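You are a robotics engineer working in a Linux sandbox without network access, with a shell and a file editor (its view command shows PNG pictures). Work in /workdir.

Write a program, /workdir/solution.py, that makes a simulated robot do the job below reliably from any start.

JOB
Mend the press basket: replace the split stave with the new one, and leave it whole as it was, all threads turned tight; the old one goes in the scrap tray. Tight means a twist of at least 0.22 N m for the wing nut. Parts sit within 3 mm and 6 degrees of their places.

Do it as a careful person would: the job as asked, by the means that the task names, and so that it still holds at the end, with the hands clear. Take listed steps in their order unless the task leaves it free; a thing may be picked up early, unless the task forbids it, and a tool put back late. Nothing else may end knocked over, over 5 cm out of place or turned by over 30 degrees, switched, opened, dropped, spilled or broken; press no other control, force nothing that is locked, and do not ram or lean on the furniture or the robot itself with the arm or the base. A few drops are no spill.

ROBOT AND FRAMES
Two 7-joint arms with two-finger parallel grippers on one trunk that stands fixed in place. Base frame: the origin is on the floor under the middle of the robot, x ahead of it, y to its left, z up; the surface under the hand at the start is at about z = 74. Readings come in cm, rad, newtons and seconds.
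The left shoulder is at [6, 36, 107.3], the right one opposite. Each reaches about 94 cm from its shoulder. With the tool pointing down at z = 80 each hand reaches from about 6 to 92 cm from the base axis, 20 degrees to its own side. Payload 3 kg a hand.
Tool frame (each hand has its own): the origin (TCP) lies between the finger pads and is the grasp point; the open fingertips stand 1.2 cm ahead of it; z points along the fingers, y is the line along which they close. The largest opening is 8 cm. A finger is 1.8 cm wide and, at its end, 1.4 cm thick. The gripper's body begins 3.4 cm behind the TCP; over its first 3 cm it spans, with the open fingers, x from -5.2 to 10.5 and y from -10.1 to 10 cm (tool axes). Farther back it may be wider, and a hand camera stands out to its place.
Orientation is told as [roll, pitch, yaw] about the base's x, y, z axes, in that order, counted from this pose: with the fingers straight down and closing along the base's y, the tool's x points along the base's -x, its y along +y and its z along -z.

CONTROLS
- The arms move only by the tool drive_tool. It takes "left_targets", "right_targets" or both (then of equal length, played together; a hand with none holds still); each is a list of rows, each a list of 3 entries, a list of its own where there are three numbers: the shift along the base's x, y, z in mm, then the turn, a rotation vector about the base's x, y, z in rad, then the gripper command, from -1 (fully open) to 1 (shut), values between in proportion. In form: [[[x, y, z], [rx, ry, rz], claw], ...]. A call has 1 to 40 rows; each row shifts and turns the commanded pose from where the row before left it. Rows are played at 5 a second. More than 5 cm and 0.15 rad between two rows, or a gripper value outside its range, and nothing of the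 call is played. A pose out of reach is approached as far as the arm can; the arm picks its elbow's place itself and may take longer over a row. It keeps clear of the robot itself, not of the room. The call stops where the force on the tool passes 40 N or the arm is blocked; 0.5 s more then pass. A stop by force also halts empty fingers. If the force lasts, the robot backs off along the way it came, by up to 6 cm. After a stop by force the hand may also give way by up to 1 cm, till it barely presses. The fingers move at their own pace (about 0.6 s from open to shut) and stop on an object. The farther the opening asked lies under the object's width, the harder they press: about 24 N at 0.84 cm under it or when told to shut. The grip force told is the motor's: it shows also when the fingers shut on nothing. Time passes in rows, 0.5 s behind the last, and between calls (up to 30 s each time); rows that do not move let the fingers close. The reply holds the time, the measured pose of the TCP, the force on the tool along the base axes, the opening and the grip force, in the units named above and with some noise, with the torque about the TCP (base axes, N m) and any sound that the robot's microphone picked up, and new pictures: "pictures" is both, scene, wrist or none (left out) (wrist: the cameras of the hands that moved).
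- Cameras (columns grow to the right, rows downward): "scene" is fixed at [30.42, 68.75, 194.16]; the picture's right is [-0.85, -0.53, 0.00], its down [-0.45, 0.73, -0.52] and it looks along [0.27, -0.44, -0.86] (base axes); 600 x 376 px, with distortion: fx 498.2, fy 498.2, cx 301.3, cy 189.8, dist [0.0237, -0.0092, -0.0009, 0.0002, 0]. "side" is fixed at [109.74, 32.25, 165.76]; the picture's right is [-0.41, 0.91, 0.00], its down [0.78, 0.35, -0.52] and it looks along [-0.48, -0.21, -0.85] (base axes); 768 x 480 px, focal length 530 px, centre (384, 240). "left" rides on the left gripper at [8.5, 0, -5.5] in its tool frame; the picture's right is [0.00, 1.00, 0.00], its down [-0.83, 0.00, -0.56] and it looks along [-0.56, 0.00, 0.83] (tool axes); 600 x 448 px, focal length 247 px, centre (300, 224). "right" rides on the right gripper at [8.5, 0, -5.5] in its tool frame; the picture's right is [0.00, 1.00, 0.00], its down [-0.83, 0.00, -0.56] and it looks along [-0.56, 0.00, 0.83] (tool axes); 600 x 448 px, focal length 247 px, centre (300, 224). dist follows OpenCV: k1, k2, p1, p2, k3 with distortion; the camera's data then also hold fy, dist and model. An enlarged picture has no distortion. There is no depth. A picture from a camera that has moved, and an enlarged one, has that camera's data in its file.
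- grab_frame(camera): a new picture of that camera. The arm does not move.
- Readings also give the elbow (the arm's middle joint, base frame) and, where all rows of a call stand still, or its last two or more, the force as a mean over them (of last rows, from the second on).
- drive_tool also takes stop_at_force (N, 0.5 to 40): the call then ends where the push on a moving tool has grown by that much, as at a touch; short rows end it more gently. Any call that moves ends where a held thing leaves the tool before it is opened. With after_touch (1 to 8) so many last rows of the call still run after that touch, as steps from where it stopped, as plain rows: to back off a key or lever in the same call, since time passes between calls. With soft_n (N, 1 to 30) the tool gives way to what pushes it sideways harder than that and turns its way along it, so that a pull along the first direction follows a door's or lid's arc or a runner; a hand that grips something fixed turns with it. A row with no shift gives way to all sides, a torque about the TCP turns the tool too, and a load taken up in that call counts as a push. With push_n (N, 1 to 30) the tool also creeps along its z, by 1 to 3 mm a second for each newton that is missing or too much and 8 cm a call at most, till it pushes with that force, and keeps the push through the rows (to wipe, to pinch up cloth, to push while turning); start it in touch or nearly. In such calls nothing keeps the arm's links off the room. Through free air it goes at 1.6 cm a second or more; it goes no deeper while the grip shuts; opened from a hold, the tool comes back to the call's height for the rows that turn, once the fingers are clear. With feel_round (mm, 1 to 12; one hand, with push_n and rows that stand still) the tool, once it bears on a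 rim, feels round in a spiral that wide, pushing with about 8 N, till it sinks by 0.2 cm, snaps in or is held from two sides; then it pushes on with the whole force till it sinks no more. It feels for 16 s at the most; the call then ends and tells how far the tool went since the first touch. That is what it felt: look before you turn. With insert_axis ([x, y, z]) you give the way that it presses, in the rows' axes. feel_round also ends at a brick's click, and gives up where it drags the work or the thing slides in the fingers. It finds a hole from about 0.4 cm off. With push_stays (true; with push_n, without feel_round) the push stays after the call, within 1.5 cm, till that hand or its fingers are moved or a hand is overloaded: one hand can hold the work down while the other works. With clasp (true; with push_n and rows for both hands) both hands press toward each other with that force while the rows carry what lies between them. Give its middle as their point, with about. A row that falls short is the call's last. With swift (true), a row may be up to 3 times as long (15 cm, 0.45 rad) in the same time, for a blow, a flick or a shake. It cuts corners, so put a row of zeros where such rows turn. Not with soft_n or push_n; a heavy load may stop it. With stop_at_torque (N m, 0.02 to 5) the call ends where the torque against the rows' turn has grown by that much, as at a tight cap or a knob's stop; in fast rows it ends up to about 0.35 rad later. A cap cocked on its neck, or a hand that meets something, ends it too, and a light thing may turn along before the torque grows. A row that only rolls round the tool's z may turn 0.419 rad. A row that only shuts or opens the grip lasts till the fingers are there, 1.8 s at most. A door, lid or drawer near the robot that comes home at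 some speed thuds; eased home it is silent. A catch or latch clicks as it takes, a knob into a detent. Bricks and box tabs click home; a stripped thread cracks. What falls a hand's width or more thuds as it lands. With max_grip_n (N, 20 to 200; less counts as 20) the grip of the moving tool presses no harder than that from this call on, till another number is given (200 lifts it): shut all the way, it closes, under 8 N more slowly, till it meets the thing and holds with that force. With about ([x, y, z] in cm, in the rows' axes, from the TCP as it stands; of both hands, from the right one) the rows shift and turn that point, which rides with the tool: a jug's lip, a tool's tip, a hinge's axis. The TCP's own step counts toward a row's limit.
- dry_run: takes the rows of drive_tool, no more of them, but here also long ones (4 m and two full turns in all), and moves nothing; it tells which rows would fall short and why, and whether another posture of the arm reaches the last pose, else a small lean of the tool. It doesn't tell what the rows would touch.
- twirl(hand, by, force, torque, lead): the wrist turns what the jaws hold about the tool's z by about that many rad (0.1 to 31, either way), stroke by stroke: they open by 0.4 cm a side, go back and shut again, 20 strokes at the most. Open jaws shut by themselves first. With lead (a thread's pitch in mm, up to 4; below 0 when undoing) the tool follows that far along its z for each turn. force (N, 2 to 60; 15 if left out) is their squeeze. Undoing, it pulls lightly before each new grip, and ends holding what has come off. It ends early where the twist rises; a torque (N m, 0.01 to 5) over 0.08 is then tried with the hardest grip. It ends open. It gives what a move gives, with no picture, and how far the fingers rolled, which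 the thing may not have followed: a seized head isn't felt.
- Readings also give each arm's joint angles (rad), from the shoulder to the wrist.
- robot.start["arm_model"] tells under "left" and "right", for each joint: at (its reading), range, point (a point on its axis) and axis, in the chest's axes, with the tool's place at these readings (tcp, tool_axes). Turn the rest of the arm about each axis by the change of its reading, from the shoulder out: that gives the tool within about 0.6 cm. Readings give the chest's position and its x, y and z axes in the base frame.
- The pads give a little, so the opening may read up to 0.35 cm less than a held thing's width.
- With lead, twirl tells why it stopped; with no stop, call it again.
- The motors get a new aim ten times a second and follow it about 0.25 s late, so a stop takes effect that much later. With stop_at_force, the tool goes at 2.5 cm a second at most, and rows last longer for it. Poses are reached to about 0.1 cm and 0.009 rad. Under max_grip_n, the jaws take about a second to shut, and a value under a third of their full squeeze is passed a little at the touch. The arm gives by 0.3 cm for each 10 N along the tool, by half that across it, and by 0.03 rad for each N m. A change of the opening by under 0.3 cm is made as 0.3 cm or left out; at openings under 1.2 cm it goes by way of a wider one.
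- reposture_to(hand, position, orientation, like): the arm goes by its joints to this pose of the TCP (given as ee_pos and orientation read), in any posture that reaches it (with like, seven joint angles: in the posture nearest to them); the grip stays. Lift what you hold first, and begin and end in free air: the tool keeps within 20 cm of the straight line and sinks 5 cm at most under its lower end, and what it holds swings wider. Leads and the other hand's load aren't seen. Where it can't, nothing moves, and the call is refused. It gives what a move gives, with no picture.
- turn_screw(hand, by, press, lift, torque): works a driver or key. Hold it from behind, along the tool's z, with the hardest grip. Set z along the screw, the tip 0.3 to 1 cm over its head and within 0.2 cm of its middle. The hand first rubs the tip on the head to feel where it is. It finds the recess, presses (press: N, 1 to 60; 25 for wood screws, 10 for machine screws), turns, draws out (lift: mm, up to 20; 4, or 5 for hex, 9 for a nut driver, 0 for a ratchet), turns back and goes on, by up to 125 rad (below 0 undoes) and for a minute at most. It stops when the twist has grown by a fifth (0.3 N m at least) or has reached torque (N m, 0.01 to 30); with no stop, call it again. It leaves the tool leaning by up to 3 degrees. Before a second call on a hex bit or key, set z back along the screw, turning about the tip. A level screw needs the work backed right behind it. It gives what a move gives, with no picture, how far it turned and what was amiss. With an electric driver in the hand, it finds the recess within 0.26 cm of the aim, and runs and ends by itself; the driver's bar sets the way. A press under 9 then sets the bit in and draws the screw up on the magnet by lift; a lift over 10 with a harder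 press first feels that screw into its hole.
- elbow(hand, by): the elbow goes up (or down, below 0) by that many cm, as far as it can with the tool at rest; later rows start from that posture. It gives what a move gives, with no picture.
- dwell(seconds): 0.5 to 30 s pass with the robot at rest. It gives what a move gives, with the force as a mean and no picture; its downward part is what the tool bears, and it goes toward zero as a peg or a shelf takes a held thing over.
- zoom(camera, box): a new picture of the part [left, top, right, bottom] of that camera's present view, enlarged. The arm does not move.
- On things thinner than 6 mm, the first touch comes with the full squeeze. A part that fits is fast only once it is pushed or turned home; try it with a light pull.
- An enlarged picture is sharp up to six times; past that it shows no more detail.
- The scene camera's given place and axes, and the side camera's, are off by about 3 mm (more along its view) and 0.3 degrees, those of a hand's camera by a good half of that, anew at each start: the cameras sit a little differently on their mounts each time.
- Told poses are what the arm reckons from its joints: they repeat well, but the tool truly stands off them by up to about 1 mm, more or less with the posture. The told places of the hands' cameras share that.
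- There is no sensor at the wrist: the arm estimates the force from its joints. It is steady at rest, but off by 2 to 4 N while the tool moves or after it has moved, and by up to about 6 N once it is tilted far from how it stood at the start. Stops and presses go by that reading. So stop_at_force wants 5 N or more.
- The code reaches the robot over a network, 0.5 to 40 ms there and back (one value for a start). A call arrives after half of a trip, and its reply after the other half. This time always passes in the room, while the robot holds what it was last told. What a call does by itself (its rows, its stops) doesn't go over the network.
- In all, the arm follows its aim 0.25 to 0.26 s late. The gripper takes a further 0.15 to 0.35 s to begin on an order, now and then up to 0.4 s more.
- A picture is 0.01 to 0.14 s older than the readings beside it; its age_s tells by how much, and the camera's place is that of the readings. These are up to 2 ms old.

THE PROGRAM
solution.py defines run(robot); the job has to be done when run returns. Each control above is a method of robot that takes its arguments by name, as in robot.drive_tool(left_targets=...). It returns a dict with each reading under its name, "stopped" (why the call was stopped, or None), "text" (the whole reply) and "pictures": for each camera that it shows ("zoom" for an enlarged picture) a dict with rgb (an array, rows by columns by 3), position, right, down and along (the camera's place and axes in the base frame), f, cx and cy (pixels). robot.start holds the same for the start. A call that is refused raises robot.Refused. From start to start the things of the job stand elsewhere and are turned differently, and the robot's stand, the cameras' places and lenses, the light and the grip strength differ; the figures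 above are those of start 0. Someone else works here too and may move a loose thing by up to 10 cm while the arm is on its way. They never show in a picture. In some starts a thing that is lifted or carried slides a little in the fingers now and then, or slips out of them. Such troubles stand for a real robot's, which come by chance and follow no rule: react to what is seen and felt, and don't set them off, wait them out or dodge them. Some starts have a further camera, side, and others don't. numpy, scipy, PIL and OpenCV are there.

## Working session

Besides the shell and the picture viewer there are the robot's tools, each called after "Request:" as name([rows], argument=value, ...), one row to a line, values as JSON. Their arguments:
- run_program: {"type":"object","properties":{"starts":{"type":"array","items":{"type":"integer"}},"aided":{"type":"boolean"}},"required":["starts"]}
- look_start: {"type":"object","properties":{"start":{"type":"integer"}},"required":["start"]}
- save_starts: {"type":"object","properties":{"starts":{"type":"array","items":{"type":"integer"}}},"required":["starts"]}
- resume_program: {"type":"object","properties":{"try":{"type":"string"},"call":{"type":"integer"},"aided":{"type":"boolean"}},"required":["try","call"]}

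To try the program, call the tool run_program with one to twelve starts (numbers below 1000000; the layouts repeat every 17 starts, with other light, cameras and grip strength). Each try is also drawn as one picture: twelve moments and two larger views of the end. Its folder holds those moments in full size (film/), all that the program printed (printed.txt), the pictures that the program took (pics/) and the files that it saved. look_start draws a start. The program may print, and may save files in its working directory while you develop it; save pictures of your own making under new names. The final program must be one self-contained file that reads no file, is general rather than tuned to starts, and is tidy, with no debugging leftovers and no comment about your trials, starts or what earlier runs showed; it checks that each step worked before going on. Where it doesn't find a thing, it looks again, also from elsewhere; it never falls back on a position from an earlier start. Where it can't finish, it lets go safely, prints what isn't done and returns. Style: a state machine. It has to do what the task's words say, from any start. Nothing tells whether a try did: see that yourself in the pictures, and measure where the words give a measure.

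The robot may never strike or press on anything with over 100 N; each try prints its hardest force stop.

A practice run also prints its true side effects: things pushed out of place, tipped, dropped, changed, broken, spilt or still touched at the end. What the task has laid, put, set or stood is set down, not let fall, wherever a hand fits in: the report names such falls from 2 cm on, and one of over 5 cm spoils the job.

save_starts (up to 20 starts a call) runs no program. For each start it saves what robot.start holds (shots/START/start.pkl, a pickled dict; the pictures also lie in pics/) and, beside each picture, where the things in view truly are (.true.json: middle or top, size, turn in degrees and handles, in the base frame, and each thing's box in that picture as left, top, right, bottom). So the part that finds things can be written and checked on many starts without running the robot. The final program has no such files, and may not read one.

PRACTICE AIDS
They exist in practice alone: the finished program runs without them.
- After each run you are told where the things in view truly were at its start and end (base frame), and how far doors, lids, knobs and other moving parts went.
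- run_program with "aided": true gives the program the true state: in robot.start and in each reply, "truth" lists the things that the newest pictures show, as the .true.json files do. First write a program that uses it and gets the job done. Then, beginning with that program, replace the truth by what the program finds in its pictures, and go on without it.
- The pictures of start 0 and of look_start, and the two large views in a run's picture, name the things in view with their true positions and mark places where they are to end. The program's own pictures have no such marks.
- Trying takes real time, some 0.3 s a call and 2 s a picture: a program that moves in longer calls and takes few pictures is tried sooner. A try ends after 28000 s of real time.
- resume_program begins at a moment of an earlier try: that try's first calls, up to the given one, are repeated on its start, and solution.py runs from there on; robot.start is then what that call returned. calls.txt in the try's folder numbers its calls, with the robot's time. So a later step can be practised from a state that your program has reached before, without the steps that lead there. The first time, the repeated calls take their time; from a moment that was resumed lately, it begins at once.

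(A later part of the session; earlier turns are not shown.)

```bash
cd /workdir && cat src/10_geometry* src/50_arm*
```

```text
import math
from collections import Counter, namedtuple
from functools import cached_property, lru_cache
from itertools import product, repeat

import cv2
import numpy as np
from scipy import ndimage
from scipy.spatial import ConvexHull
from scipy.spatial.transform import Rotation

# --------------------------------------------------------------------------------------
# Poses (cm, rad)
# --------------------------------------------------------------------------------------
PI = math.pi
X, Y, Z = np.eye(3)
TOOL_DOWN = np.diag([-1.0, 1.0, -1.0])


def turn(vector):
    return Rotation.from_rotvec(np.asarray(vector, float)).as_matrix()


def turn_vector(matrix):
    return Rotation.from_matrix(matrix).as_rotvec()


def wrap(angle, period=2 * PI):
    return (angle + period / 2) % period - period / 2


def flat(angle):
    return np.array([math.cos(angle), math.sin(angle), 0.0])


def bearing(vector):
    return math.atan2(vector[1], vector[0])


def length(vector):
    return float(np.linalg.norm(vector))


def unit(vector):
    return vector / max(length(vector), 1e-9)


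def pointing(yaw, pitch=0.0):
    """Tool axes with the fingers down; a positive pitch swings the camera to look down."""
    return turn(yaw * Z) @ turn(pitch * Y) @ TOOL_DOWN


class Pose:
    def __init__(self, p=(0, 0, 0), R=None):
        self.p = np.array(p, float)
        self.R = np.eye(3) if R is None else np.array(R, float)

    def __mul__(self, other):
        return Pose(self(other.p), self.R @ other.R)

    def __call__(self, points):
        return np.asarray(points, float) @ self.R.T + self.p

    def inverse(self):
        return Pose(-self.R.T @ self.p, self.R.T)

    def shifted(self, shift):
        return Pose(self.p + shift, self.R)

    def nudged(self, step):
        """Shifted along and turned about its own axes."""
        return self * Pose(step[:3], turn(step[3:]))

    @property
    def yaw(self):
        return bearing(self.R[:, 0])

    @property
    def tilt(self):
        return math.acos(float(np.clip(self.R[2, 2], -1, 1)))


def upright(p, yaw):
    return Pose(p, turn(yaw * Z))


def at_height(point, z):
    return np.array([point[0], point[1], z], float)


def slant(tool):
    """How far the fingers point away from straight down."""
    return PI - tool.tilt


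def rising(tool):
    """The steepest way up that slides a thing out from between the jaws."""
    return unit(Z - tool.R[2, 1] * tool.R[:, 1])


HALF_TURN = upright((0, 0, 0), PI)


# --------------------------------------------------------------------------------------
# Arms
# --------------------------------------------------------------------------------------
PLAY_IN_HAND = (0.3, 0.15, 0.3, 0.05, 0.15, 0.05)  # along and about the tool's axes
PECKS = [(0, 0), (0.14, 0), (-0.14, 0), (0, 0.14), (0, -0.14), (0.28, 0), (-0.28, 0)]


class Trouble(Exception):
    """A step did not work out."""


class Link:
    """The robot, with its newest readings."""

    def __init__(self, robot):
        self.robot = robot
        self.readings = robot.start

    def call(self, control, **arguments):
        try:
            reply = getattr(self.robot, control)(**arguments)
        except self.robot.Refused as refusal:
            raise Trouble(f"{control} was refused: {refusal}") from refusal
        if "left_ee_pos" in reply:
            self.readings = reply
        return reply


class Arm:
    """One hand with its camera. Moves are collected as rows and then played."""
    UPPER_ARM, FOREARM, WRIST_HEIGHT, WRIST_OFFSET = 32.7, 39.2, 20.7, 8.8
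    CAMERA = Pose((8.5, 0, -5.5), np.array([[0, -0.827, -0.562], [1, 0, 0], [0, -0.562, 0.827]]))
    FOCAL, PICTURE = 247.0, np.array([600, 448])

    def __init__(self, link, side):
        self.link, self.side = link, side
        start = link.robot.start
        model = start["arm_model"][side]
        self.shoulder = np.array(start["chest position"]) + np.array(model["point"][1]) @ np.array(start["chest axes"])
        self.roll_middle = -np.mean(model["range"][6]) * np.sign(np.dot(model["axis"][6], model["tool_axes"][2]))
        self.goal = self.pose
        self.claw = -1.0
        self.rows = []
        self.load = None          # the part in the fingers
        self.hold = None          # its pose in the tool's frame
        self.grip = None          # the way it was taken, with the width that the jaws found
        self.mount = np.zeros(6)  # how the camera sits, against its told place
        self.calibrated = False
        self.table_tone = np.zeros(3)

    # Readings and reach
    def read(self, name):
        return self.link.readings[f"{self.side}_{name}"]

    @property
    def pose(self):
        return Pose(self.read("ee_pos"), Rotation.from_euler("xyz", self.read("orientation")).as_matrix() @ TOOL_DOWN)

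    @property
    def twist(self):
        return float(self.read("torque")[2])

    @property
    def width(self):
        return float(self.read("grip_width"))

    def heading(self, point):
        return bearing(point - self.shoulder)

    def wrist(self, pose):
        """Where the wrist would be at this pose, from the shoulder."""
        axis = pose.R[:, 2]
        span = pose.p - self.WRIST_HEIGHT * axis - self.shoulder
        return span - self.WRIST_OFFSET * unit(span - (span @ axis) * axis)

    def spare_reach(self, pose):
        """How many cm the arm has left when the tool is at this pose."""
        return self.UPPER_ARM + self.FOREARM - length(self.wrist(pose))

    def forearm(self, pose):
        """The forearm's direction in the tool's frame, with the elbow up."""
        span = length(self.wrist(pose))
        along = unit(self.wrist(pose))
        cosine = min(1, (self.FOREARM ** 2 + span ** 2 - self.UPPER_ARM ** 2) / (2 * self.FOREARM * span))
        return (cosine * along - math.sqrt(1 - cosine ** 2) * unit(Z - along[2] * along)) @ pose.R

    def wrist_turn(self, pose):
        """About how far the last joint would stand from the middle of its range, anticlockwise."""
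        x, y, _ = self.forearm(pose)
        return wrap(-math.atan2(y, -x) - self.roll_middle)

    def ease(self, pose):
        """The least of the margins, in about cm, that the arm has at this pose."""
        turn_range = 3.0 - 0.37 / max(length(self.forearm(pose)[:2]), 0.1)  # less sure where the wrist is straight
        return min(self.spare_reach(pose) - 0.5, length(self.wrist(pose)) - 23,
                   8 * (turn_range - abs(self.wrist_turn(pose))), 20 * (1.15 - slant(pose)))

    def facing(self, point, yaw, wrist_turn=0.0):
        """Fingers down at the point, with this yaw or its opposite, whichever suits the wrist."""
        poses = [Pose(point, pointing(yaw + half)) for half in (0, PI)]
        return min(poses, key=lambda pose: abs(self.wrist_turn(pose) - wrist_turn))

    def drawn_in(self, pose, spare=3.0):
        """The pose, brought nearer if it would leave the arm less reach than this."""
        for _ in range(4):
            pose = pose.shifted(min(0, self.spare_reach(pose) - spare) * flat(self.heading(pose.p)))
        return pose

    # Rows
    def step(self, shift=(0, 0, 0), rotation=(0, 0, 0), pace=4.0, turn_pace=0.14):
        shift, rotation = np.array(shift, float), np.array(rotation, float)
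        count = max(1, math.ceil(max(length(shift) / pace, length(rotation) / turn_pace) - 1e-9))
        self.rows += [[(10 * shift / count).tolist(), (rotation / count).tolist(), self.claw]] * count
        self.goal = Pose(self.goal.p + shift, turn(rotation) @ self.goal.R)
        return self

    def roll(self, angle, turn_pace=0.4):
        """Turns about the tool's axis, anticlockwise as seen from the wrist."""
        return self.step(rotation=-angle * self.goal.R[:, 2], turn_pace=turn_pace)

    def rest(self, rows=1):
        for _ in range(rows):
            self.step()
        return self

    def jaws(self, width):
        self.claw = float(np.clip(1 - width / 4, -1, 1))
        return self.rest()

    def move(self, pose, pace=4.0):
        """A line to the pose, as straight as the reach allows, turning the way round that the wrist allows."""
        start = self.goal
        swing = self.wrist_turn(pose) - self.wrist_turn(start) + wrap(self.heading(pose.p) - self.heading(start.p))
        x, y, z, w = Rotation.from_matrix(pose.R @ start.R.T).as_quat()
        swing += wrap(2 * math.atan2(z, w) - swing)
        lean = turn_vector(turn(-swing * Z) @ pose.R @ start.R.T)
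        count = math.ceil(max(length(pose.p - start.p) / pace, math.hypot(swing, length(lean)) / 0.135) - 1e-4)
        spare = min(1.5, self.spare_reach(start), self.spare_reach(pose))
        for share in np.linspace(0, 1, count + 1)[1:]:
            R = turn(share * swing * Z) @ turn(share * lean) @ start.R
            between = self.drawn_in(Pose(start.p + share * (pose.p - start.p), R), spare)
            self.step(between.p - self.goal.p, turn_vector(R @ self.goal.R.T), 4.9, 0.149)
        return self

    def play(self, **stops):
        """Plays the collected rows; tells whether one of the stops cut them short."""
        rows, self.rows = self.rows, []
        stopped, stretched = None, False
        while rows and not (stopped or stretched):
            reply = self.link.call("drive_tool", **{f"{self.side}_targets": rows[:40]}, **stops)
            stopped, stretched, rows = reply["stopped"], "out of reach" in reply["text"], rows[40:]
        miss = self.goal.inverse() * self.pose
        short = length(miss.p) > 1.0 or length(turn_vector(miss.R)) > 0.08
        if stopped or stretched or short:
            self.goal = self.pose
        slipped = "left the tool" in (stopped or "")
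        if self.load and (slipped or self.width < self.grip.width - 0.7):
            raise Trouble(f"the {self.part_with(astray=True).name} slipped out of the fingers")
        if stopped and (slipped or not stops):
            raise Trouble(f"the {self.side} arm was {stopped}")
        if short and not stopped:
            raise Trouble(f"the {self.side} arm fell short of its pose")
        return bool(stopped)

    # Skills
    def travel(self, pose, height, by=()):
        """Goes up to the height, across by way of the given poses, and down to the pose."""
        if self.spare_reach(pose) < 0:
            raise Trouble(f"a pose is out of the {self.side} arm's reach")
        if length((pose.p - self.goal.p)[:2]) > 2.5 or max(slant(pose), slant(self.goal)) > 0.2:
            for stop in (self.goal, *by, pose):
                raised = Pose(at_height(stop.p, max(stop.p[2], height)), stop.R)
                self.move(self.drawn_in(raised, 1.0 if stop in by else 0.1))
        self.move(pose).rest().play()
        self.goal = self.pose

    def look(self, point=None, span=None):
        """A view from the hand; enlarged, if asked, to about span cm round the point."""
        tool = self.pose
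        share = 1.0
        if span:
            seen = (tool * self.CAMERA).inverse()(point)
            share = float(np.clip(span * self.FOCAL / seen[2] / self.PICTURE[1], 1 / 6, 1))
        if share > 0.9:
            reply = self.link.call("grab_frame", camera=self.side)
        else:
            half = share * self.PICTURE / 2
            middle = np.clip(self.PICTURE / 2 + self.FOCAL * seen[:2] / seen[2], half, self.PICTURE - half)
            reply = self.link.call("zoom", camera=self.side, box=[round(v) for v in (*(middle - half), *(middle + half))])
        blockers = [finger_shape(self.width).placed(tool)]
        if self.load:
            blockers.append(self.load.shape.placed(tool * self.hold))
        return View(next(iter(reply["pictures"].values())), self.mount, self.table_tone, blockers)

    def pinch(self, pose, width, what, opening=None):
        """Comes down on the pose with open jaws, and shuts them on something this wide."""
        up = rising(pose)
        self.jaws(opening or opening_for(width)).move(pose.shifted(up * ((self.goal.p - pose.p) @ up))).play()
        if self.move(pose, pace=0.5).play(stop_at_force=9):
            raise Trouble(f"the fingers met something on the way to the {what}")
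        self.jaws(0).rest().play()
        if abs(self.width - width) > 0.45:
            raise Trouble(f"the fingers did not shut properly on the {what}")

    def carry(self, part, grip):
        self.load, self.hold, self.grip = part, self.pose.inverse() * part.pose, grip._replace(width=self.width)

    def part_with(self, astray=False):
        """Notes that the load is out of the fingers, and where it was last."""
        part, self.load = self.load, None
        part.pose, part.astray = self.pose * self.hold, astray
        return part

    def check_hold(self):
        """Measures how the load sits in the fingers; tells whether it could."""
        part, tool = self.load, self.pose
        view = self.look((tool * self.hold)(part.middle), part.span)
        view.blockers = view.blockers[:1]

        def refit(slide, reach):
            return fit_about(tool, [view], part.shape, tool.nudged(slide) * self.hold, PLAY_IN_HAND, reach)

        fit = refit(np.zeros(6), 0.5)
        if fit.support < 0.7:
            slides = [(x, 0, z, 0, swing, 0) for x in (0, -0.5, 0.5) for z in (0, 0.6) for swing in (0, -0.2, 0.2)]
            fit = max([fit] + [refit(slide, 0.6) for slide in slides], key=merit)
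        if merit(fit) < 0.35:
            return False
        self.hold = tool.inverse() * fit.pose
        return True

    def tool_for(self, pose):
        """The tool's pose that puts the load at this pose."""
        return pose * self.hold.inverse()

    def place_for(self, pose):
        """This pose for the load or, if that is awkward, the same turned by half a turn."""
        return max((pose, pose * HALF_TURN), key=lambda place: min(self.ease(self.tool_for(place)), 2))

    def lower(self, pose, force=6, beyond=0.7):
        """Lowers the load to the pose until it bears; gives how much higher than that it stopped."""
        goal = self.tool_for(pose)
        self.move(Pose(at_height(goal.p, self.goal.p[2]), goal.R)).play()
        touched = self.goal.p[2] > goal.p[2] + 1.2 and self.move(goal.shifted(0.8 * Z), 0.5).play(stop_at_force=force + 2)
        touched = touched or self.move(goal.shifted(-beyond * Z), 0.2).play(stop_at_force=force)
        return self.pose.p[2] - goal.p[2] if touched else -beyond

    def insert(self, pose):
        """Lowers the load into a snug place, trying round it if it lands on the rim; tells whether it went in."""
        for x, y in PECKS:
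            if abs(self.lower(pose.shifted(self.goal.R @ (x, y, 0)))) < 0.35:
                return True
            self.step(0.5 * Z).play()
        return False

    def release(self, rise=4.5):
        """Opens the jaws a little and draws them up."""
        if self.load:
            self.part_with()
        self.jaws(min(8.0, self.width + 1.6)).rest().step(rise * rising(self.goal), pace=1.5).play()
```

```bash
cd /workdir && cat src/60_bench*
```

```text
# --------------------------------------------------------------------------------------
# The bench: what is known to be where, and how to find it
# --------------------------------------------------------------------------------------
TOLD_LEVEL = 74.0
CLEAR = 16.5  # the TCP's height over the table at which the fingers pass over everything
ROUND_BASKET = 14.0  # the radius at which small things are carried round the basket, not over it
ON_TABLE = (1.0, 1.0, 0.08, 0.0, 0.0, 0.3)
Room = namedtuple("Room", "grid to_edge to_clutter in_clutter")


class Part:
    def __init__(self, name, shape, grips=(), rests=(), falls=(), body=None):
        self.name, self.shape, self.body = name, shape, body
        self.grips, self.falls = grips, falls
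        self.rests = [(cost, shape.resting(rotation)) for cost, rotation in rests]
        self.pose = None
        self.astray = False  # it is not known to stand upright at its pose
        self.misses = 0      # failed attempts in a row to pick it up
        low, high = shape.edges.point.min(0), shape.edges.point.max(0)
        self.middle = (low + high) / 2
        self.radius = float(np.linalg.norm(shape.edges.point[:, :2], axis=1).max())
        self.span = length(high - low) + 2.5
        self.tall = high[2] > 5

    @property
    def centre(self):
        return self.pose(self.middle)

    def solid(self):
        return (self.body or self.shape).placed(self.pose)


class Bench:
    def __init__(self, robot):
        link = Link(robot)
        self.arms = [Arm(link, "left"), Arm(link, "right")]
        self.arm = None
        self.level = TOLD_LEVEL
        self.basket = Part("basket", PAN)
        self.tray = Part("scrap tray", TRAY, body=TRAY_WALLS)
        self.holder = Part("new stave", STAVE + HOLDER, body=HOLDER)
        self.hoop = Part("hoop", HOOP, HOOP_GRIPS, HOOP_RESTS, HOOP_FALLS)
        self.nuts = [Part("wing nut", NUT, NUT_GRIPS, NUT_RESTS, NUT_FALLS) for _ in RODS_AT]
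        self.staves = [Part("stave", STAVE) for _ in SLOTS]
        self.old = Part("split stave", OLD_STAVE, STAVE_GRIPS, OLD_RESTS, STAVE_FALLS)
        self.new = Part("new stave", STAVE, STAVE_GRIPS, NEW_RESTS, STAVE_FALLS)
        self.mounted = {}  # the parts on the basket, with their poses in its frame
        self.first_survey = None
        self.room = None
        self.hoop_spot = None  # kept free until the hoop comes off
        self.taken_spots = []  # where a part came down on something unforeseen
        self.mount(self.hoop, HOOP_ON_BASKET)
        for rod, nut in enumerate(self.nuts):
            self.mount(nut, on_rod(rod, NUT_SEAT))
        for stave, slot in zip(self.staves, SLOTS):
            self.mount(stave, slot)

    def mount(self, part, pose):
        self.mounted[part] = pose
        self.basket.shape = self.basket_without()

    def unmount(self, part):
        del self.mounted[part]
        self.basket.shape = self.basket_without()

    def basket_without(self, *left_out):
        return sum((part.shape.placed(pose) for part, pose in self.mounted.items() if part not in left_out), PAN)

    def things(self, but=None):
        """The parts that are on the table by themselves."""
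        parts = (self.basket, self.tray, self.holder, self.hoop, *self.nuts, self.old, self.new)
        return [part for part in parts if part.pose and part not in self.mounted and part is not but]

    # Hands
    def take_hand(self, *points):
        """Puts the hand to work that reaches these points best."""
        def ease(arm):
            spare = min(arm.spare_reach(Pose(point, TOOL_DOWN)) for point in points)
            return min(spare, 4) + 0.5 * (arm is self.arm)
        return self.put_to_work(max(self.arms, key=ease))

    def put_to_work(self, arm):
        if arm is not self.arm:
            for other in self.arms:
                if other is not arm:
                    self.withdraw(other)
            self.arm = arm
        if not arm.calibrated:
            self.calibrate()
        return arm

    def withdraw(self, arm):
        aside = (36, math.copysign(45, arm.shoulder[1]), self.level + 38)
        arm.travel(Pose(aside, pointing(0)), self.level + CLEAR + 8)

    def way_round(self, start, end):
        """Poses on a way that leaves and enters the basket radially, and passes it on the robot's side."""
        centre = at_height(self.basket.pose.p, 0)
        ends = [at_height(pose.p, 0) - centre for pose in (start, end)]
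        first, last = (bearing(offset) % (2 * PI) for offset in ends)
        if abs(first - last) < 0.15:
            return []
        way = [offset * max(1, ROUND_BASKET / length(offset)) for offset in ends]
        if np.linalg.norm(np.linspace(*way, 30), axis=1).min() < ROUND_BASKET - 1:
            way[1:1] = [ROUND_BASKET * flat(a) for a in np.linspace(first, last, 2 + int(abs(first - last) / 0.6))]
        return [Pose(centre + point, end.R if i else start.R) for i, point in enumerate(way)]

    def go(self, pose):
        arm = self.arm
        height = self.level + CLEAR + 6 * math.sin(max(slant(pose), slant(arm.goal)))
        if arm.load and not arm.grip.usual:
            height += arm.load.span - 5
        arm.travel(pose, height, self.way_round(arm.goal, pose) if arm.load not in (None, self.hoop) else ())

    # Things that stand
    def survey_views(self, ahead):
        """One view of the whole table from each hand."""
        views = {}
        for arm in sorted(self.arms, key=lambda arm: arm is not self.arm):
            vantage = Pose((ahead, math.copysign(24, arm.shoulder[1]), TOLD_LEVEL + 42), pointing(0, 0.1))
            arm.jaws(8).travel(vantage, self.level + CLEAR + 8)
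            view = views[arm] = arm.look()
            tones, shown = view.spread(tone_of(view.image), level_grid((68, 10), 45, 1.0, self.level)[33:58])
            view.table_tone = arm.table_tone = np.median(tones[shown], 0)
        self.arm = None
        return [views[arm] for arm in self.arms]

    def pick_out(self, part, views, centre, radius, slack=ON_TABLE):
        """Looks for a standing part round centre in the views; tells whether it is there."""
        fit = fit_standing(views, part.shape, centre, radius, slack)
        if fit.support < 0.5:
            return False
        turned_round = part.pose and abs(wrap(fit.pose.yaw - part.pose.yaw)) > PI / 2
        part.pose = fit.pose * HALF_TURN if turned_round else fit.pose
        return True

    def search_standing(self, part):
        """Looks for the basket or the tray, which is not where it was, from above and from both sides."""
        arm, last = self.arm, part.pose.p
        views = []
        for aside in (0, 14, -14):
            heading = arm.heading(last)
            above = last + aside * flat(heading + PI / 2) - 8 * flat(heading)
            self.go(arm.drawn_in(Pose(at_height(above, self.level + 34), pointing(heading))))
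            views.append(arm.look())
            if self.pick_out(part, views[-2:], last, 18 + 8 * len(views)):
                return
        raise Trouble(f"the {part.name} is not to be seen")

    def sight(self, part, vantage):
        """Measures the basket or the tray from vantage(its pose), following it if it has moved; gives the view."""
        for _ in range(4):
            self.go(vantage(part.pose))
            view = self.arm.look(part.centre, part.span)
            fit = fit_shape([view], part.shape, part.pose, ON_TABLE, 0.8)
            if fit.support < 0.45:
                self.search_standing(part)
                continue
            change = part.pose.inverse() * fit.pose
            part.pose = fit_shape([view], part.shape, fit.pose, ON_TABLE, 0.3).pose
            if length(change.p) < 1.0 and abs(change.yaw) < 0.2:
                return view
        raise Trouble(f"the {part.name} could not be measured")

    def overview(self, place):
        return self.arm.drawn_in(Pose(at_height(place.p, self.level + 21), pointing(self.arm.heading(place.p))))

    def turned_views(self, point, span):
        """Two more views of the point, with the hand turned to either side."""
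        arm, views = self.arm, []
        for angle in np.array([-1.3, 2.3]) * (1 if arm.roll_middle < 0 else -1):
            arm.roll(angle).rest(2).play()
            views.append(arm.look(point, span))
        return views

    def calibrate(self):
        """Finds how the camera sits on the working hand, and the table's level, from three views of the basket."""
        arm, basket = self.arm, self.basket
        views = [self.sight(basket, self.overview)] + self.turned_views(basket.centre, basket.span)
        fit = fit_shape(views, basket.shape, basket.pose, (1.0, 1.0, 0.2, 0, 0, 0.1), 0.6,
                        mount_slack=(0.2, 0.2, 0.2, 0.004, 0.004, 0.004))
        if fit.support < 0.5:
            raise Trouble("the views of the basket do not agree")
        for part in self.things(but=basket):
            part.pose = part.pose.shifted((fit.pose.p[2] - self.level) * Z)
        basket.pose, self.level, arm.mount, arm.calibrated = fit.pose, fit.pose.p[2], fit.mount, True

    def measure_on_basket(self, part, view, tries, slack, reach=0.5):
        """Fits a mounted part by itself, starting from poses in the basket's frame."""
        basket = self.basket.pose
        others = [self.basket_without(part).placed(basket)]
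        fit = best_fit([view], part.shape, [basket * pose for pose in tries], slack, reach, others)
        part.pose = fit.pose
        return fit._replace(pose=basket.inverse() * fit.pose)

    def measure_stave(self, stave, view):
        """How well the view shows a stave in its pocket, and how far its top leans from its place."""
        slot = self.mounted[stave]
        tries = [slot.nudged((0, 0, 0, lean, 0, 0)) for lean in (0, -0.11, 0.11)]
        fit = self.measure_on_basket(stave, view, tries, (0.03, 0.03, 0.03, 0.05, 0.02, 0.02))
        return fit.support, length(fit.pose(STAVE_LENGTH * Z) - slot(STAVE_LENGTH * Z))

    # Things that have fallen or have been moved
    def leads(self, part, views, centre, radius):
        """Poses round centre in which the views may show a loose part; the likeliest come first."""
        alike = [other.shape.placed(self.basket.pose * pose) for other, pose in self.mounted.items() if other.shape is part.shape]
        alike += [other.solid() for other in self.things(but=part) if other.shape is part.shape]
        for view in views:
            view.block(alike)
        levels = [(part.falls, at_height(centre, self.level), radius)]
        if length((centre - self.basket.pose.p)[:2]) < radius + PAN_RADIUS:
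            levels.append((part.falls[:2], self.basket.pose(NUT_SEAT * Z), PAN_RADIUS))
        fits = []
        for scan in (scan_colours, scan_edges):
            found = [lead for level in levels for lead in likely_poses(scan, views, part.shape, *level)]
            for _, pose in sorted(found, key=lambda lead: -lead[0])[:6]:
                fits.append(fit_about(Pose(pose(part.middle)), views, part.shape, pose, FREE, 1.0))
        return [fit.pose for fit in sorted(fits, key=merit, reverse=True)]

    def inspect(self, part, centre, radius, tries):
        """Looks at a spot from three sides; tells whether the loose part is there."""
        arm = self.take_hand(at_height(centre, self.level + 21))
        self.go(self.overview(Pose(centre)))
        span = part.span + 2 * radius
        views = [arm.look(centre, span)] + self.turned_views(centre, span)
        tries = tries + self.leads(part, views, centre, radius)[:8]
        fit = fit_any_way(views, part.shape, tries, [other.solid() for other in self.things(but=part)])
        sunk = self.level - fit.pose(part.shape.edges.point)[:, 2].min()
        if merit(fit) < 0.58 or sunk > 0.5:
            return False
        part.pose = fit.pose.shifted(sunk * Z) if sunk > -0.3 else fit.pose
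        return True

    def search_loose(self, part):
        """Finds a loose part, however it lies, by what has changed on the table since the start."""
        last = part.pose
        ahead, earlier = self.first_survey
        views = self.survey_views(ahead)
        for view, before in zip(views, earlier):
            view.compare_with(before)
        leads = self.leads(part, views, last.p, 45 if part.misses else 28)
        spots = []
        while leads and len(spots) < 3:
            centre = leads[0](part.middle)
            near = [pose for pose in leads if length((pose(part.middle) - centre)[:2]) < 5]
            leads = [pose for pose in leads if pose not in near]
            spots.append((centre, 5, near[:6]))
        straight_down = [last.shifted(-fall * Z) for fall in np.arange(0, last.p[2] - self.level + 1, 1.5)]
        spots.insert(1, (at_height(last(part.middle), self.level + 5), 12, straight_down))
        if not any(self.inspect(part, *spot) for spot in spots):
            raise Trouble(f"the {part.name} is not to be seen")
        if part.tall:  # A stave's foot is its lower end or, when it lies, the end it toppled over.
            foot, top = (end[2] * 3 + length((end - last.p)[:2]) for end in part.pose([0 * Z, STAVE_LENGTH * Z]))
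            part.pose = part.pose * END_OVER_END if top < foot else part.pose

    # Room on the table
    def map_table(self, views):
        """Notes how far each spot of the table is from its edge and from the things that are no part of the job."""
        grid = level_grid((62, 0), 85, 1.0, self.level)
        bare = cv2.blur(colour_from_above(views, grid, "table", np.max), (3, 3)) > 0.55
        labels, _ = ndimage.label(ndimage.binary_opening(bare, iterations=2))
        bare = labels == 1 + np.bincount(labels.ravel(), minlength=2)[1:].argmax()
        if not bare.any():
            raise Trouble("the table is not to be seen")
        top = cv2.fillConvexPoly(np.zeros(bare.shape, np.uint8), cv2.convexHull(cv2.findNonZero(np.uint8(bare))), 1) > 0
        for part in self.things():
            bare |= part.shape.distance(part.pose.inverse()(grid + 0.5 * Z)) < 3
        clutter = ndimage.binary_opening(top & ~bare, np.ones((3, 3)))
        self.room = Room(grid, *map(ndimage.distance_transform_edt, (top, ~clutter, clutter)))
        over_basket = Pose(self.basket.pose(HOOP_SEAT * Z), TOOL_DOWN)
        arms = [arm for arm in self.arms if arm.spare_reach(over_basket) > 0] or self.arms
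        self.hoop_spot = max((self.best_spot(self.hoop, [arm]) for arm in arms), key=lambda option: option[0])[1]

    def cells(self, points):
        """Where the points lie in the room's maps."""
        return tuple(np.clip(np.rint(points - self.room.grid[0, 0])[:, :2].astype(int), 0, len(self.room.grid) - 1).T)

    def best_spot(self, part, arms):
        """The spot near the basket, in reach of these arms, with most room for the part and the hand: (score, spot)."""
        grid, to_edge, to_clutter, _ = self.room

        def distance(point):
            return np.linalg.norm((grid - point)[..., :2], axis=2)

        radius = STAVE_LENGTH / 2 if part.tall else part.radius
        others = [(other.centre, other.radius, 12 if other.tall else 6) for other in self.things(but=part)]
        others += [(spot, 3, 6) for spot in self.taken_spots]
        if part is not self.hoop and self.hoop in self.mounted:
            others.append((self.hoop_spot.p, self.hoop.radius, 6))
        gaps = [(to_edge - radius, 9), (to_clutter - radius, 10)]
        gaps += [(distance(centre) - size - radius, wanted) for centre, size, wanted in others]
        for arm in arms:
            gaps += [(distance(arm.shoulder) - 32, 8), (79 - distance(arm.shoulder), 8)]
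        score = -distance(self.basket.pose.p) - 0.3 * distance(arms[0].pose.p)
        for gap, wanted in gaps:
            score -= np.where(gap < 2, np.inf, 150 * np.minimum(gap / wanted - 1, 0) ** 2)
        best = np.unravel_index(np.argmax(score), score.shape)
        return score[best], Pose(at_height(grid[best], self.level))

    def free_spot(self, part, for_both):
        for arms in (self.arms if for_both else [self.arm], [self.arm]):
            score, spot = self.best_spot(part, arms)
            if np.isfinite(score):
                return spot
        raise Trouble(f"there is no room on the table for the {part.name}")

    def headroom(self, points):
        """How far the points are over the table and the clutter, which is taken to rise steeply from its outline."""
        return points[:, 2] - self.level - 2 * self.room.in_clutter[self.cells(points)]

    def clearance(self, arm, tool, opening, solids):
        """How far the hand at this pose stays from the table, the clutter and the solids."""
        hand = hand_shape(round(opening, 1)).placed(tool)
        points, wrist = hand.edges.point, arm.shoulder + arm.wrist(tool)
        gaps = [self.headroom(points).min(), wrist[2] - self.level - 8]
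        for solid in solids:
            if min(gaps) > 0 and np.linalg.norm(solid.edges.point - tool.p, axis=1).min() < 28:
                gaps += [solid.distance(points).min(), hand.distance(solid.edges.point).min(), solid.distance(wrist) - 7]
        return min(gaps)
```

```bash
cd /workdir && cat src/65_handling* src/70_scrap*
```

```text
# --------------------------------------------------------------------------------------
# Picking up and setting down, with the grip chosen to suit how a part lies
# --------------------------------------------------------------------------------------
def floor_gap(tool):
    return tool(hand_shape(5.0).edges.point)[:, 2].min()


def ease_from_above(arm, tool):
    return min(arm.ease(tool), arm.ease(tool.shifted(CLEAR * Z)))


class Handler(Bench):
    def reachable(self, arm, tool, opening, solids, margin=0.08):
        """Whether the hand has room to come down to this pose and to leave it again."""
        return all(self.clearance(arm, tool.shifted(up * rising(tool)), opening, solids) > margin for up in (0, 2.5, 5, 9))

    def choose_grip(self, part, places):
        """The best (arm, grip) for the part as it lies, and if it can be, for bringing it to one of the places."""
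        options = []
        noise = np.random.default_rng(part.misses)
        for rank, grip in enumerate(part.grips):
            for lift in (0,) if grip.usual else (0, 0.35, 0.7, 1.05):
                tool = (part.pose * grip.tool).shifted(lift * Z)
                if slant(tool) > 0.9 or floor_gap(tool) < self.level + 0.08:
                    continue
                in_part = part.pose.inverse() * tool
                cost = slant(tool) ** 2 + lift / 2 + 0.02 * min(rank, 12) + noise.random() * min(part.misses, 2)
                if not grip.usual:
                    ends = [(rest_cost, rest * in_part) for rest_cost, rest in part.rests]
                    cost += 3 + min([rest_cost + slant(end) ** 2 for rest_cost, end in ends
                                     if slant(end) < 1.1 and floor_gap(end) > 0.08], default=20)
                for arm in self.arms:
                    ease = ease_from_above(arm, tool)
                    onward = max((arm.ease(place * in_part) for place in places), default=4)
                    if ease > 0:
                        effort = 0.2 * (4 - min(ease, max(onward, 0), 4)) + 2 * (onward < 0) + 0.3 * (arm is not self.arm)
                        options.append((cost + effort + 0.05 * abs(arm.wrist_turn(tool)), arm, grip._replace(tool=in_part)))
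        solids = [thing.solid() for thing in self.things()]
        for _, arm, grip in sorted(options, key=lambda option: option[0]):
            if self.reachable(arm, part.pose * grip.tool, opening_for(grip.width), solids):
                return arm, grip
        if part.astray:
            self.drag_clear(part)
        part.astray = True
        raise Trouble(f"no hand could get at the {part.name}")

    def best_pull(self, part, solids):
        """The shift over the table that brings a part furthest into the open and runs it into nothing."""
        points = part.pose(part.shape.edges.point)

        def gap(shift):
            return min(solid.distance(points + shift).min() for solid in solids)

        def openness(shift):
            cells = self.cells(points + shift)
            return min(gap(shift), self.room.to_clutter[cells].min(), self.room.to_edge[cells].min() - 3)

        pulls = [far * flat(k * PI / 6) for far in (4, 8) for k in range(12)]
        pulls = [pull for pull in pulls if min(gap(share * pull) for share in (0.2, 0.5, 1)) > min(gap(0), 0) - 0.15]
        return max(pulls, key=openness, default=None)

    def drag_clear(self, part):
        """Draws a part that no hand can grip into the open, under the tips of the shut fingers."""
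        solids = [thing.solid() for thing in self.things(but=part)]
        pull = self.best_pull(part, solids)
        if pull is None:
            return
        top = max((point for point in part.centre + np.arange(0, 5, 0.1)[:, None] * Z if part.solid().contains(point)),
                  key=lambda point: point[2], default=part.centre)
        turns = [pointing(k * PI / 6, pitch) for pitch in (0, 0.3, -0.3, 0.55, -0.55) for k in range(12)]
        tools = [Pose(top + 0.4 * Z - 1.2 * R[:, 2], R) for R in turns]
        for margin, tool, arm in product((0.8, 0.08), tools, self.arms):
            ends = (tool, tool.shifted(pull))
            if all(ease_from_above(arm, end) > 1 and self.reachable(arm, end, 0, solids, margin) for end in ends):
                self.put_to_work(arm).jaws(0)
                self.go(tool.shifted(4 * Z))
                if arm.move(Pose(at_height(tool.p, self.level + 1.5), tool.R), 0.4).play(stop_at_force=6):
                    arm.step(-0.2 * Z).play()
                arm.step(pull, pace=0.5).play(stop_at_force=10)
                part.pose = part.pose.shifted(at_height(arm.pose.p - tool.p, 0))
                return

    def approach(self, part, places):
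        """Brings the hand that suits best over the part; gives the grip."""
        arm, grip = self.choose_grip(part, places)
        self.put_to_work(arm)
        tool = part.pose * grip.tool
        self.go(tool.shifted((3 + part.span / 5) * rising(tool)))
        return grip

    def still_there(self, part):
        """Measures a part that should stand upright under the hand; tells whether it does."""
        view = self.arm.look(part.centre, part.span)
        blockers = [other.solid() for other in self.things(but=part)]
        fit = fit_shape([view], part.shape, part.pose, (1.0, 1.0, 0.08, 0.02, 0.02, 0.3), 0.8, blockers)
        if merit(fit) < 0.55 or fit.pose.tilt > 0.12:
            return False
        part.pose = fit_shape([view], part.shape, fit.pose, (0.5, 0.5, 0.05, 0.01, 0.01, 0.2), 0.3, blockers).pose
        return True

    def take(self, part, grip):
        """Grips the part where it is and eases it up."""
        arm, tool, seat = self.arm, part.pose * grip.tool, self.mounted.get(part)
        arm.pinch(tool, grip.width, part.name)
        arm.carry(part, grip)
        if seat:
            self.unmount(part)
        if arm.step(2.6 * rising(tool), pace=0.4).play(stop_at_force=12):
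            arm.move(tool, 0.4).play(stop_at_force=8)
            arm.part_with(astray=not seat)
            if seat:
                self.mount(part, seat)
            raise Trouble(f"the {part.name} sticks")

    def pick_up(self, part, places=()):
        """Picks up a loose part, wherever it has got to."""
        try:
            if not part.astray:
                grip = self.approach(part, places)
                part.astray = not self.still_there(part)
            if part.astray:
                self.search_loose(part)
                grip = self.approach(part, places)
            self.take(part, grip)
        except Trouble:
            part.misses += 1
            raise
        part.misses = 0
        self.arm.step(2 * Z, pace=2).rest().play()
        self.arm.check_hold()

    def choose_place(self, frame, rests, yaws):
        """The best pose in which the hand can set its load down at the frame's origin, or None."""
        arm, options = self.arm, []
        for cost, rest in rests:
            for yaw in yaws:
                place = frame * upright((0, 0, 0), yaw) * rest
                tool = arm.tool_for(place).shifted(0.3 * Z)
                ease = ease_from_above(arm, tool)
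                if ease > 0 and floor_gap(tool) > frame.p[2]:
                    top_away = place.R[:, 2] @ flat(arm.heading(place.p))
                    swing = abs(arm.wrist_turn(tool) - arm.wrist_turn(arm.goal))
                    options.append((cost + slant(tool) ** 2 + 0.1 * (swing - min(ease, 8)) + 0.4 * top_away, place, tool))
        solids = [thing.solid() for thing in self.things(but=arm.load)]
        return next((place for _, place, tool in sorted(options, key=lambda option: option[0])
                     if self.reachable(arm, tool, arm.width + 1.6, solids)), None)

    def set_down(self, place):
        arm, part = self.arm, self.arm.load
        self.go(arm.tool_for(place).shifted(4 * Z))
        arm.check_hold()
        if abs(arm.lower(place)) > 0.6:
            self.taken_spots.append(place.p)
            raise Trouble(f"the {part.name} did not come down where it should")
        arm.release()
        if part.tall and place.R[2, 2] < -0.5:
            part.pose = part.pose * END_OVER_END
        part.astray = part.pose.tilt > 0.6
        if not part.astray:
            part.pose = upright(at_height(part.pose.p, self.level), part.pose.yaw)

    def park(self, for_both=False):
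        """Sets the load down, upright if the grip allows, on a free spot in reach of this arm or of both."""
        part = self.arm.load
        as_taken = (20, part.shape.resting(turn_vector(part.pose.R)))
        place = self.choose_place(self.free_spot(part, for_both), part.rests + [as_taken], np.arange(24) * STEP)
        if not place:
            raise Trouble(f"there is no way to set the {part.name} down")
        self.set_down(place)

    def holds(self, part):
        return self.arm is not None and self.arm.load is part

    def put_aside(self, part):
        """Leaves the part on a free spot of the table."""
        if not self.holds(part):
            self.pick_up(part)
        self.park()

    def fetch(self, part, place):
        """Gets the part into a hand that holds it the usual way and can bring it to the place."""
        places = [place, place * HALF_TURN]
        for _ in range(5):
            if not self.holds(part):
                self.pick_up(part, places)
            arm = self.arm
            if arm.grip.usual and arm.ease(arm.tool_for(arm.place_for(place))) > -0.4:
                return arm
            self.park(for_both=arm.ease(Pose(place.p, arm.facing(place.p, 0).R)) < 1)
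        raise Trouble(f"the {part.name} could not be taken the right way")


# --------------------------------------------------------------------------------------
# Laying a stave down: its foot is stood on the tray, and it then tips over between the pads
# --------------------------------------------------------------------------------------
TIPPING = [(0.7, 0.7), (0.85, 0.7), (1.0, 0.6), (1.15, 0.5), (1.3, 0.4), (1.45, 0.3)]  # stave's lean, tool's pitch
CAMERA_SIDES = [(Pose(), 6.0), (HALF_TURN, 1.8)]  # the camera swings up or down, and the margin that this leaves
FINGER_TIPS = rectangle(0.9, 3.2, 0.0)


def tipping_path(hold, middle, yaw):
    """Tool poses that leave the held stave lying with its middle at this point, its top toward yaw."""
    if hold.R[0, 0] > 0:
        hold = hold * HALF_TURN
    lean_in_hand = math.atan2(-hold.R[0, 2], -hold.R[2, 2])
    first = max(TIPPING[0][0], lean_in_hand)
    stages = [(first, first - lean_in_hand)] + [(a, b) for a, b in TIPPING if a > first and a - b > lean_in_hand]
    pivot = middle - (STAVE_LENGTH / 2 - 0.3) * flat(yaw)
    path = []
    for lean, pitch in stages:
        corners = (Pose(R=pointing(yaw, lean - lean_in_hand)) * hold)(STAVE_CORNERS)
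        foot = corners[STAVE_CORNERS[:, 2] < 1]
        low = foot[foot[:, 2] < foot[:, 2].min() + 0.3].mean(0)
        path.append(Pose(pivot - at_height(low, corners[:, 2].min()), pointing(yaw, pitch)))
    return path


def plan_laying(bench, arm, hold):
    """The way of laying the stave in the tray that leaves the most margin: (margin, path, its end pose)."""
    tray, level = bench.tray.pose, bench.level
    to_tray = tray.inverse()
    posts = [(bench.basket.pose.p, PAN_RADIUS, ROD_TOP), (bench.new.centre, 3.0, 11.0)]
    hand = hand_shape(3.0).edges.point[::3]
    plans = []
    for (roll, cap), yaw in product(CAMERA_SIDES, tray.yaw + np.arange(24) * STEP):
        for x, y in product((0, -1.5, 1.5, -3, 3), repeat=2):
            middle = tray((x, y, TRAY_FLOOR))
            path = [pose * roll for pose in tipping_path(roll * hold, middle, yaw)]
            lying = upright(middle, yaw) * OLD_STAVE.resting(PI / 2 * Y)
            standing = (path[0] * hold)(STAVE_CORNERS)
            footprint = np.vstack([standing[STAVE_CORNERS[:, 2] < 1], lying(STAVE_CORNERS), path[-1](FINGER_TIPS)])
            inside = (TRAY_HALF - 0.7 - abs(to_tray(footprint))[:, :2]).min()
            if inside < 0:
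                continue
            body = np.vstack([pose(hand) for pose in (path[0], path[-1])])
            clear = min(np.maximum(np.linalg.norm((body - at)[:, :2], axis=1) - radius, body[:, 2] - level - height).min()
                        for at, radius, height in posts)
            ease = min(arm.ease(pose) for pose in (path[0], path[-1], path[0].shifted(12 * Z)))
            clutter = np.maximum(bench.room.to_clutter[bench.cells(body)], bench.headroom(body) / 2 - 2).min()
            margins = [2 * inside, clear - 1.5, max(clutter, 0.1), ease, cap]
            plans.append((min(margins) + 0.05 * np.minimum(margins, 6).sum(), path, lying))
    return max(plans, key=lambda plan: plan[0], default=(-1, None, None))
```

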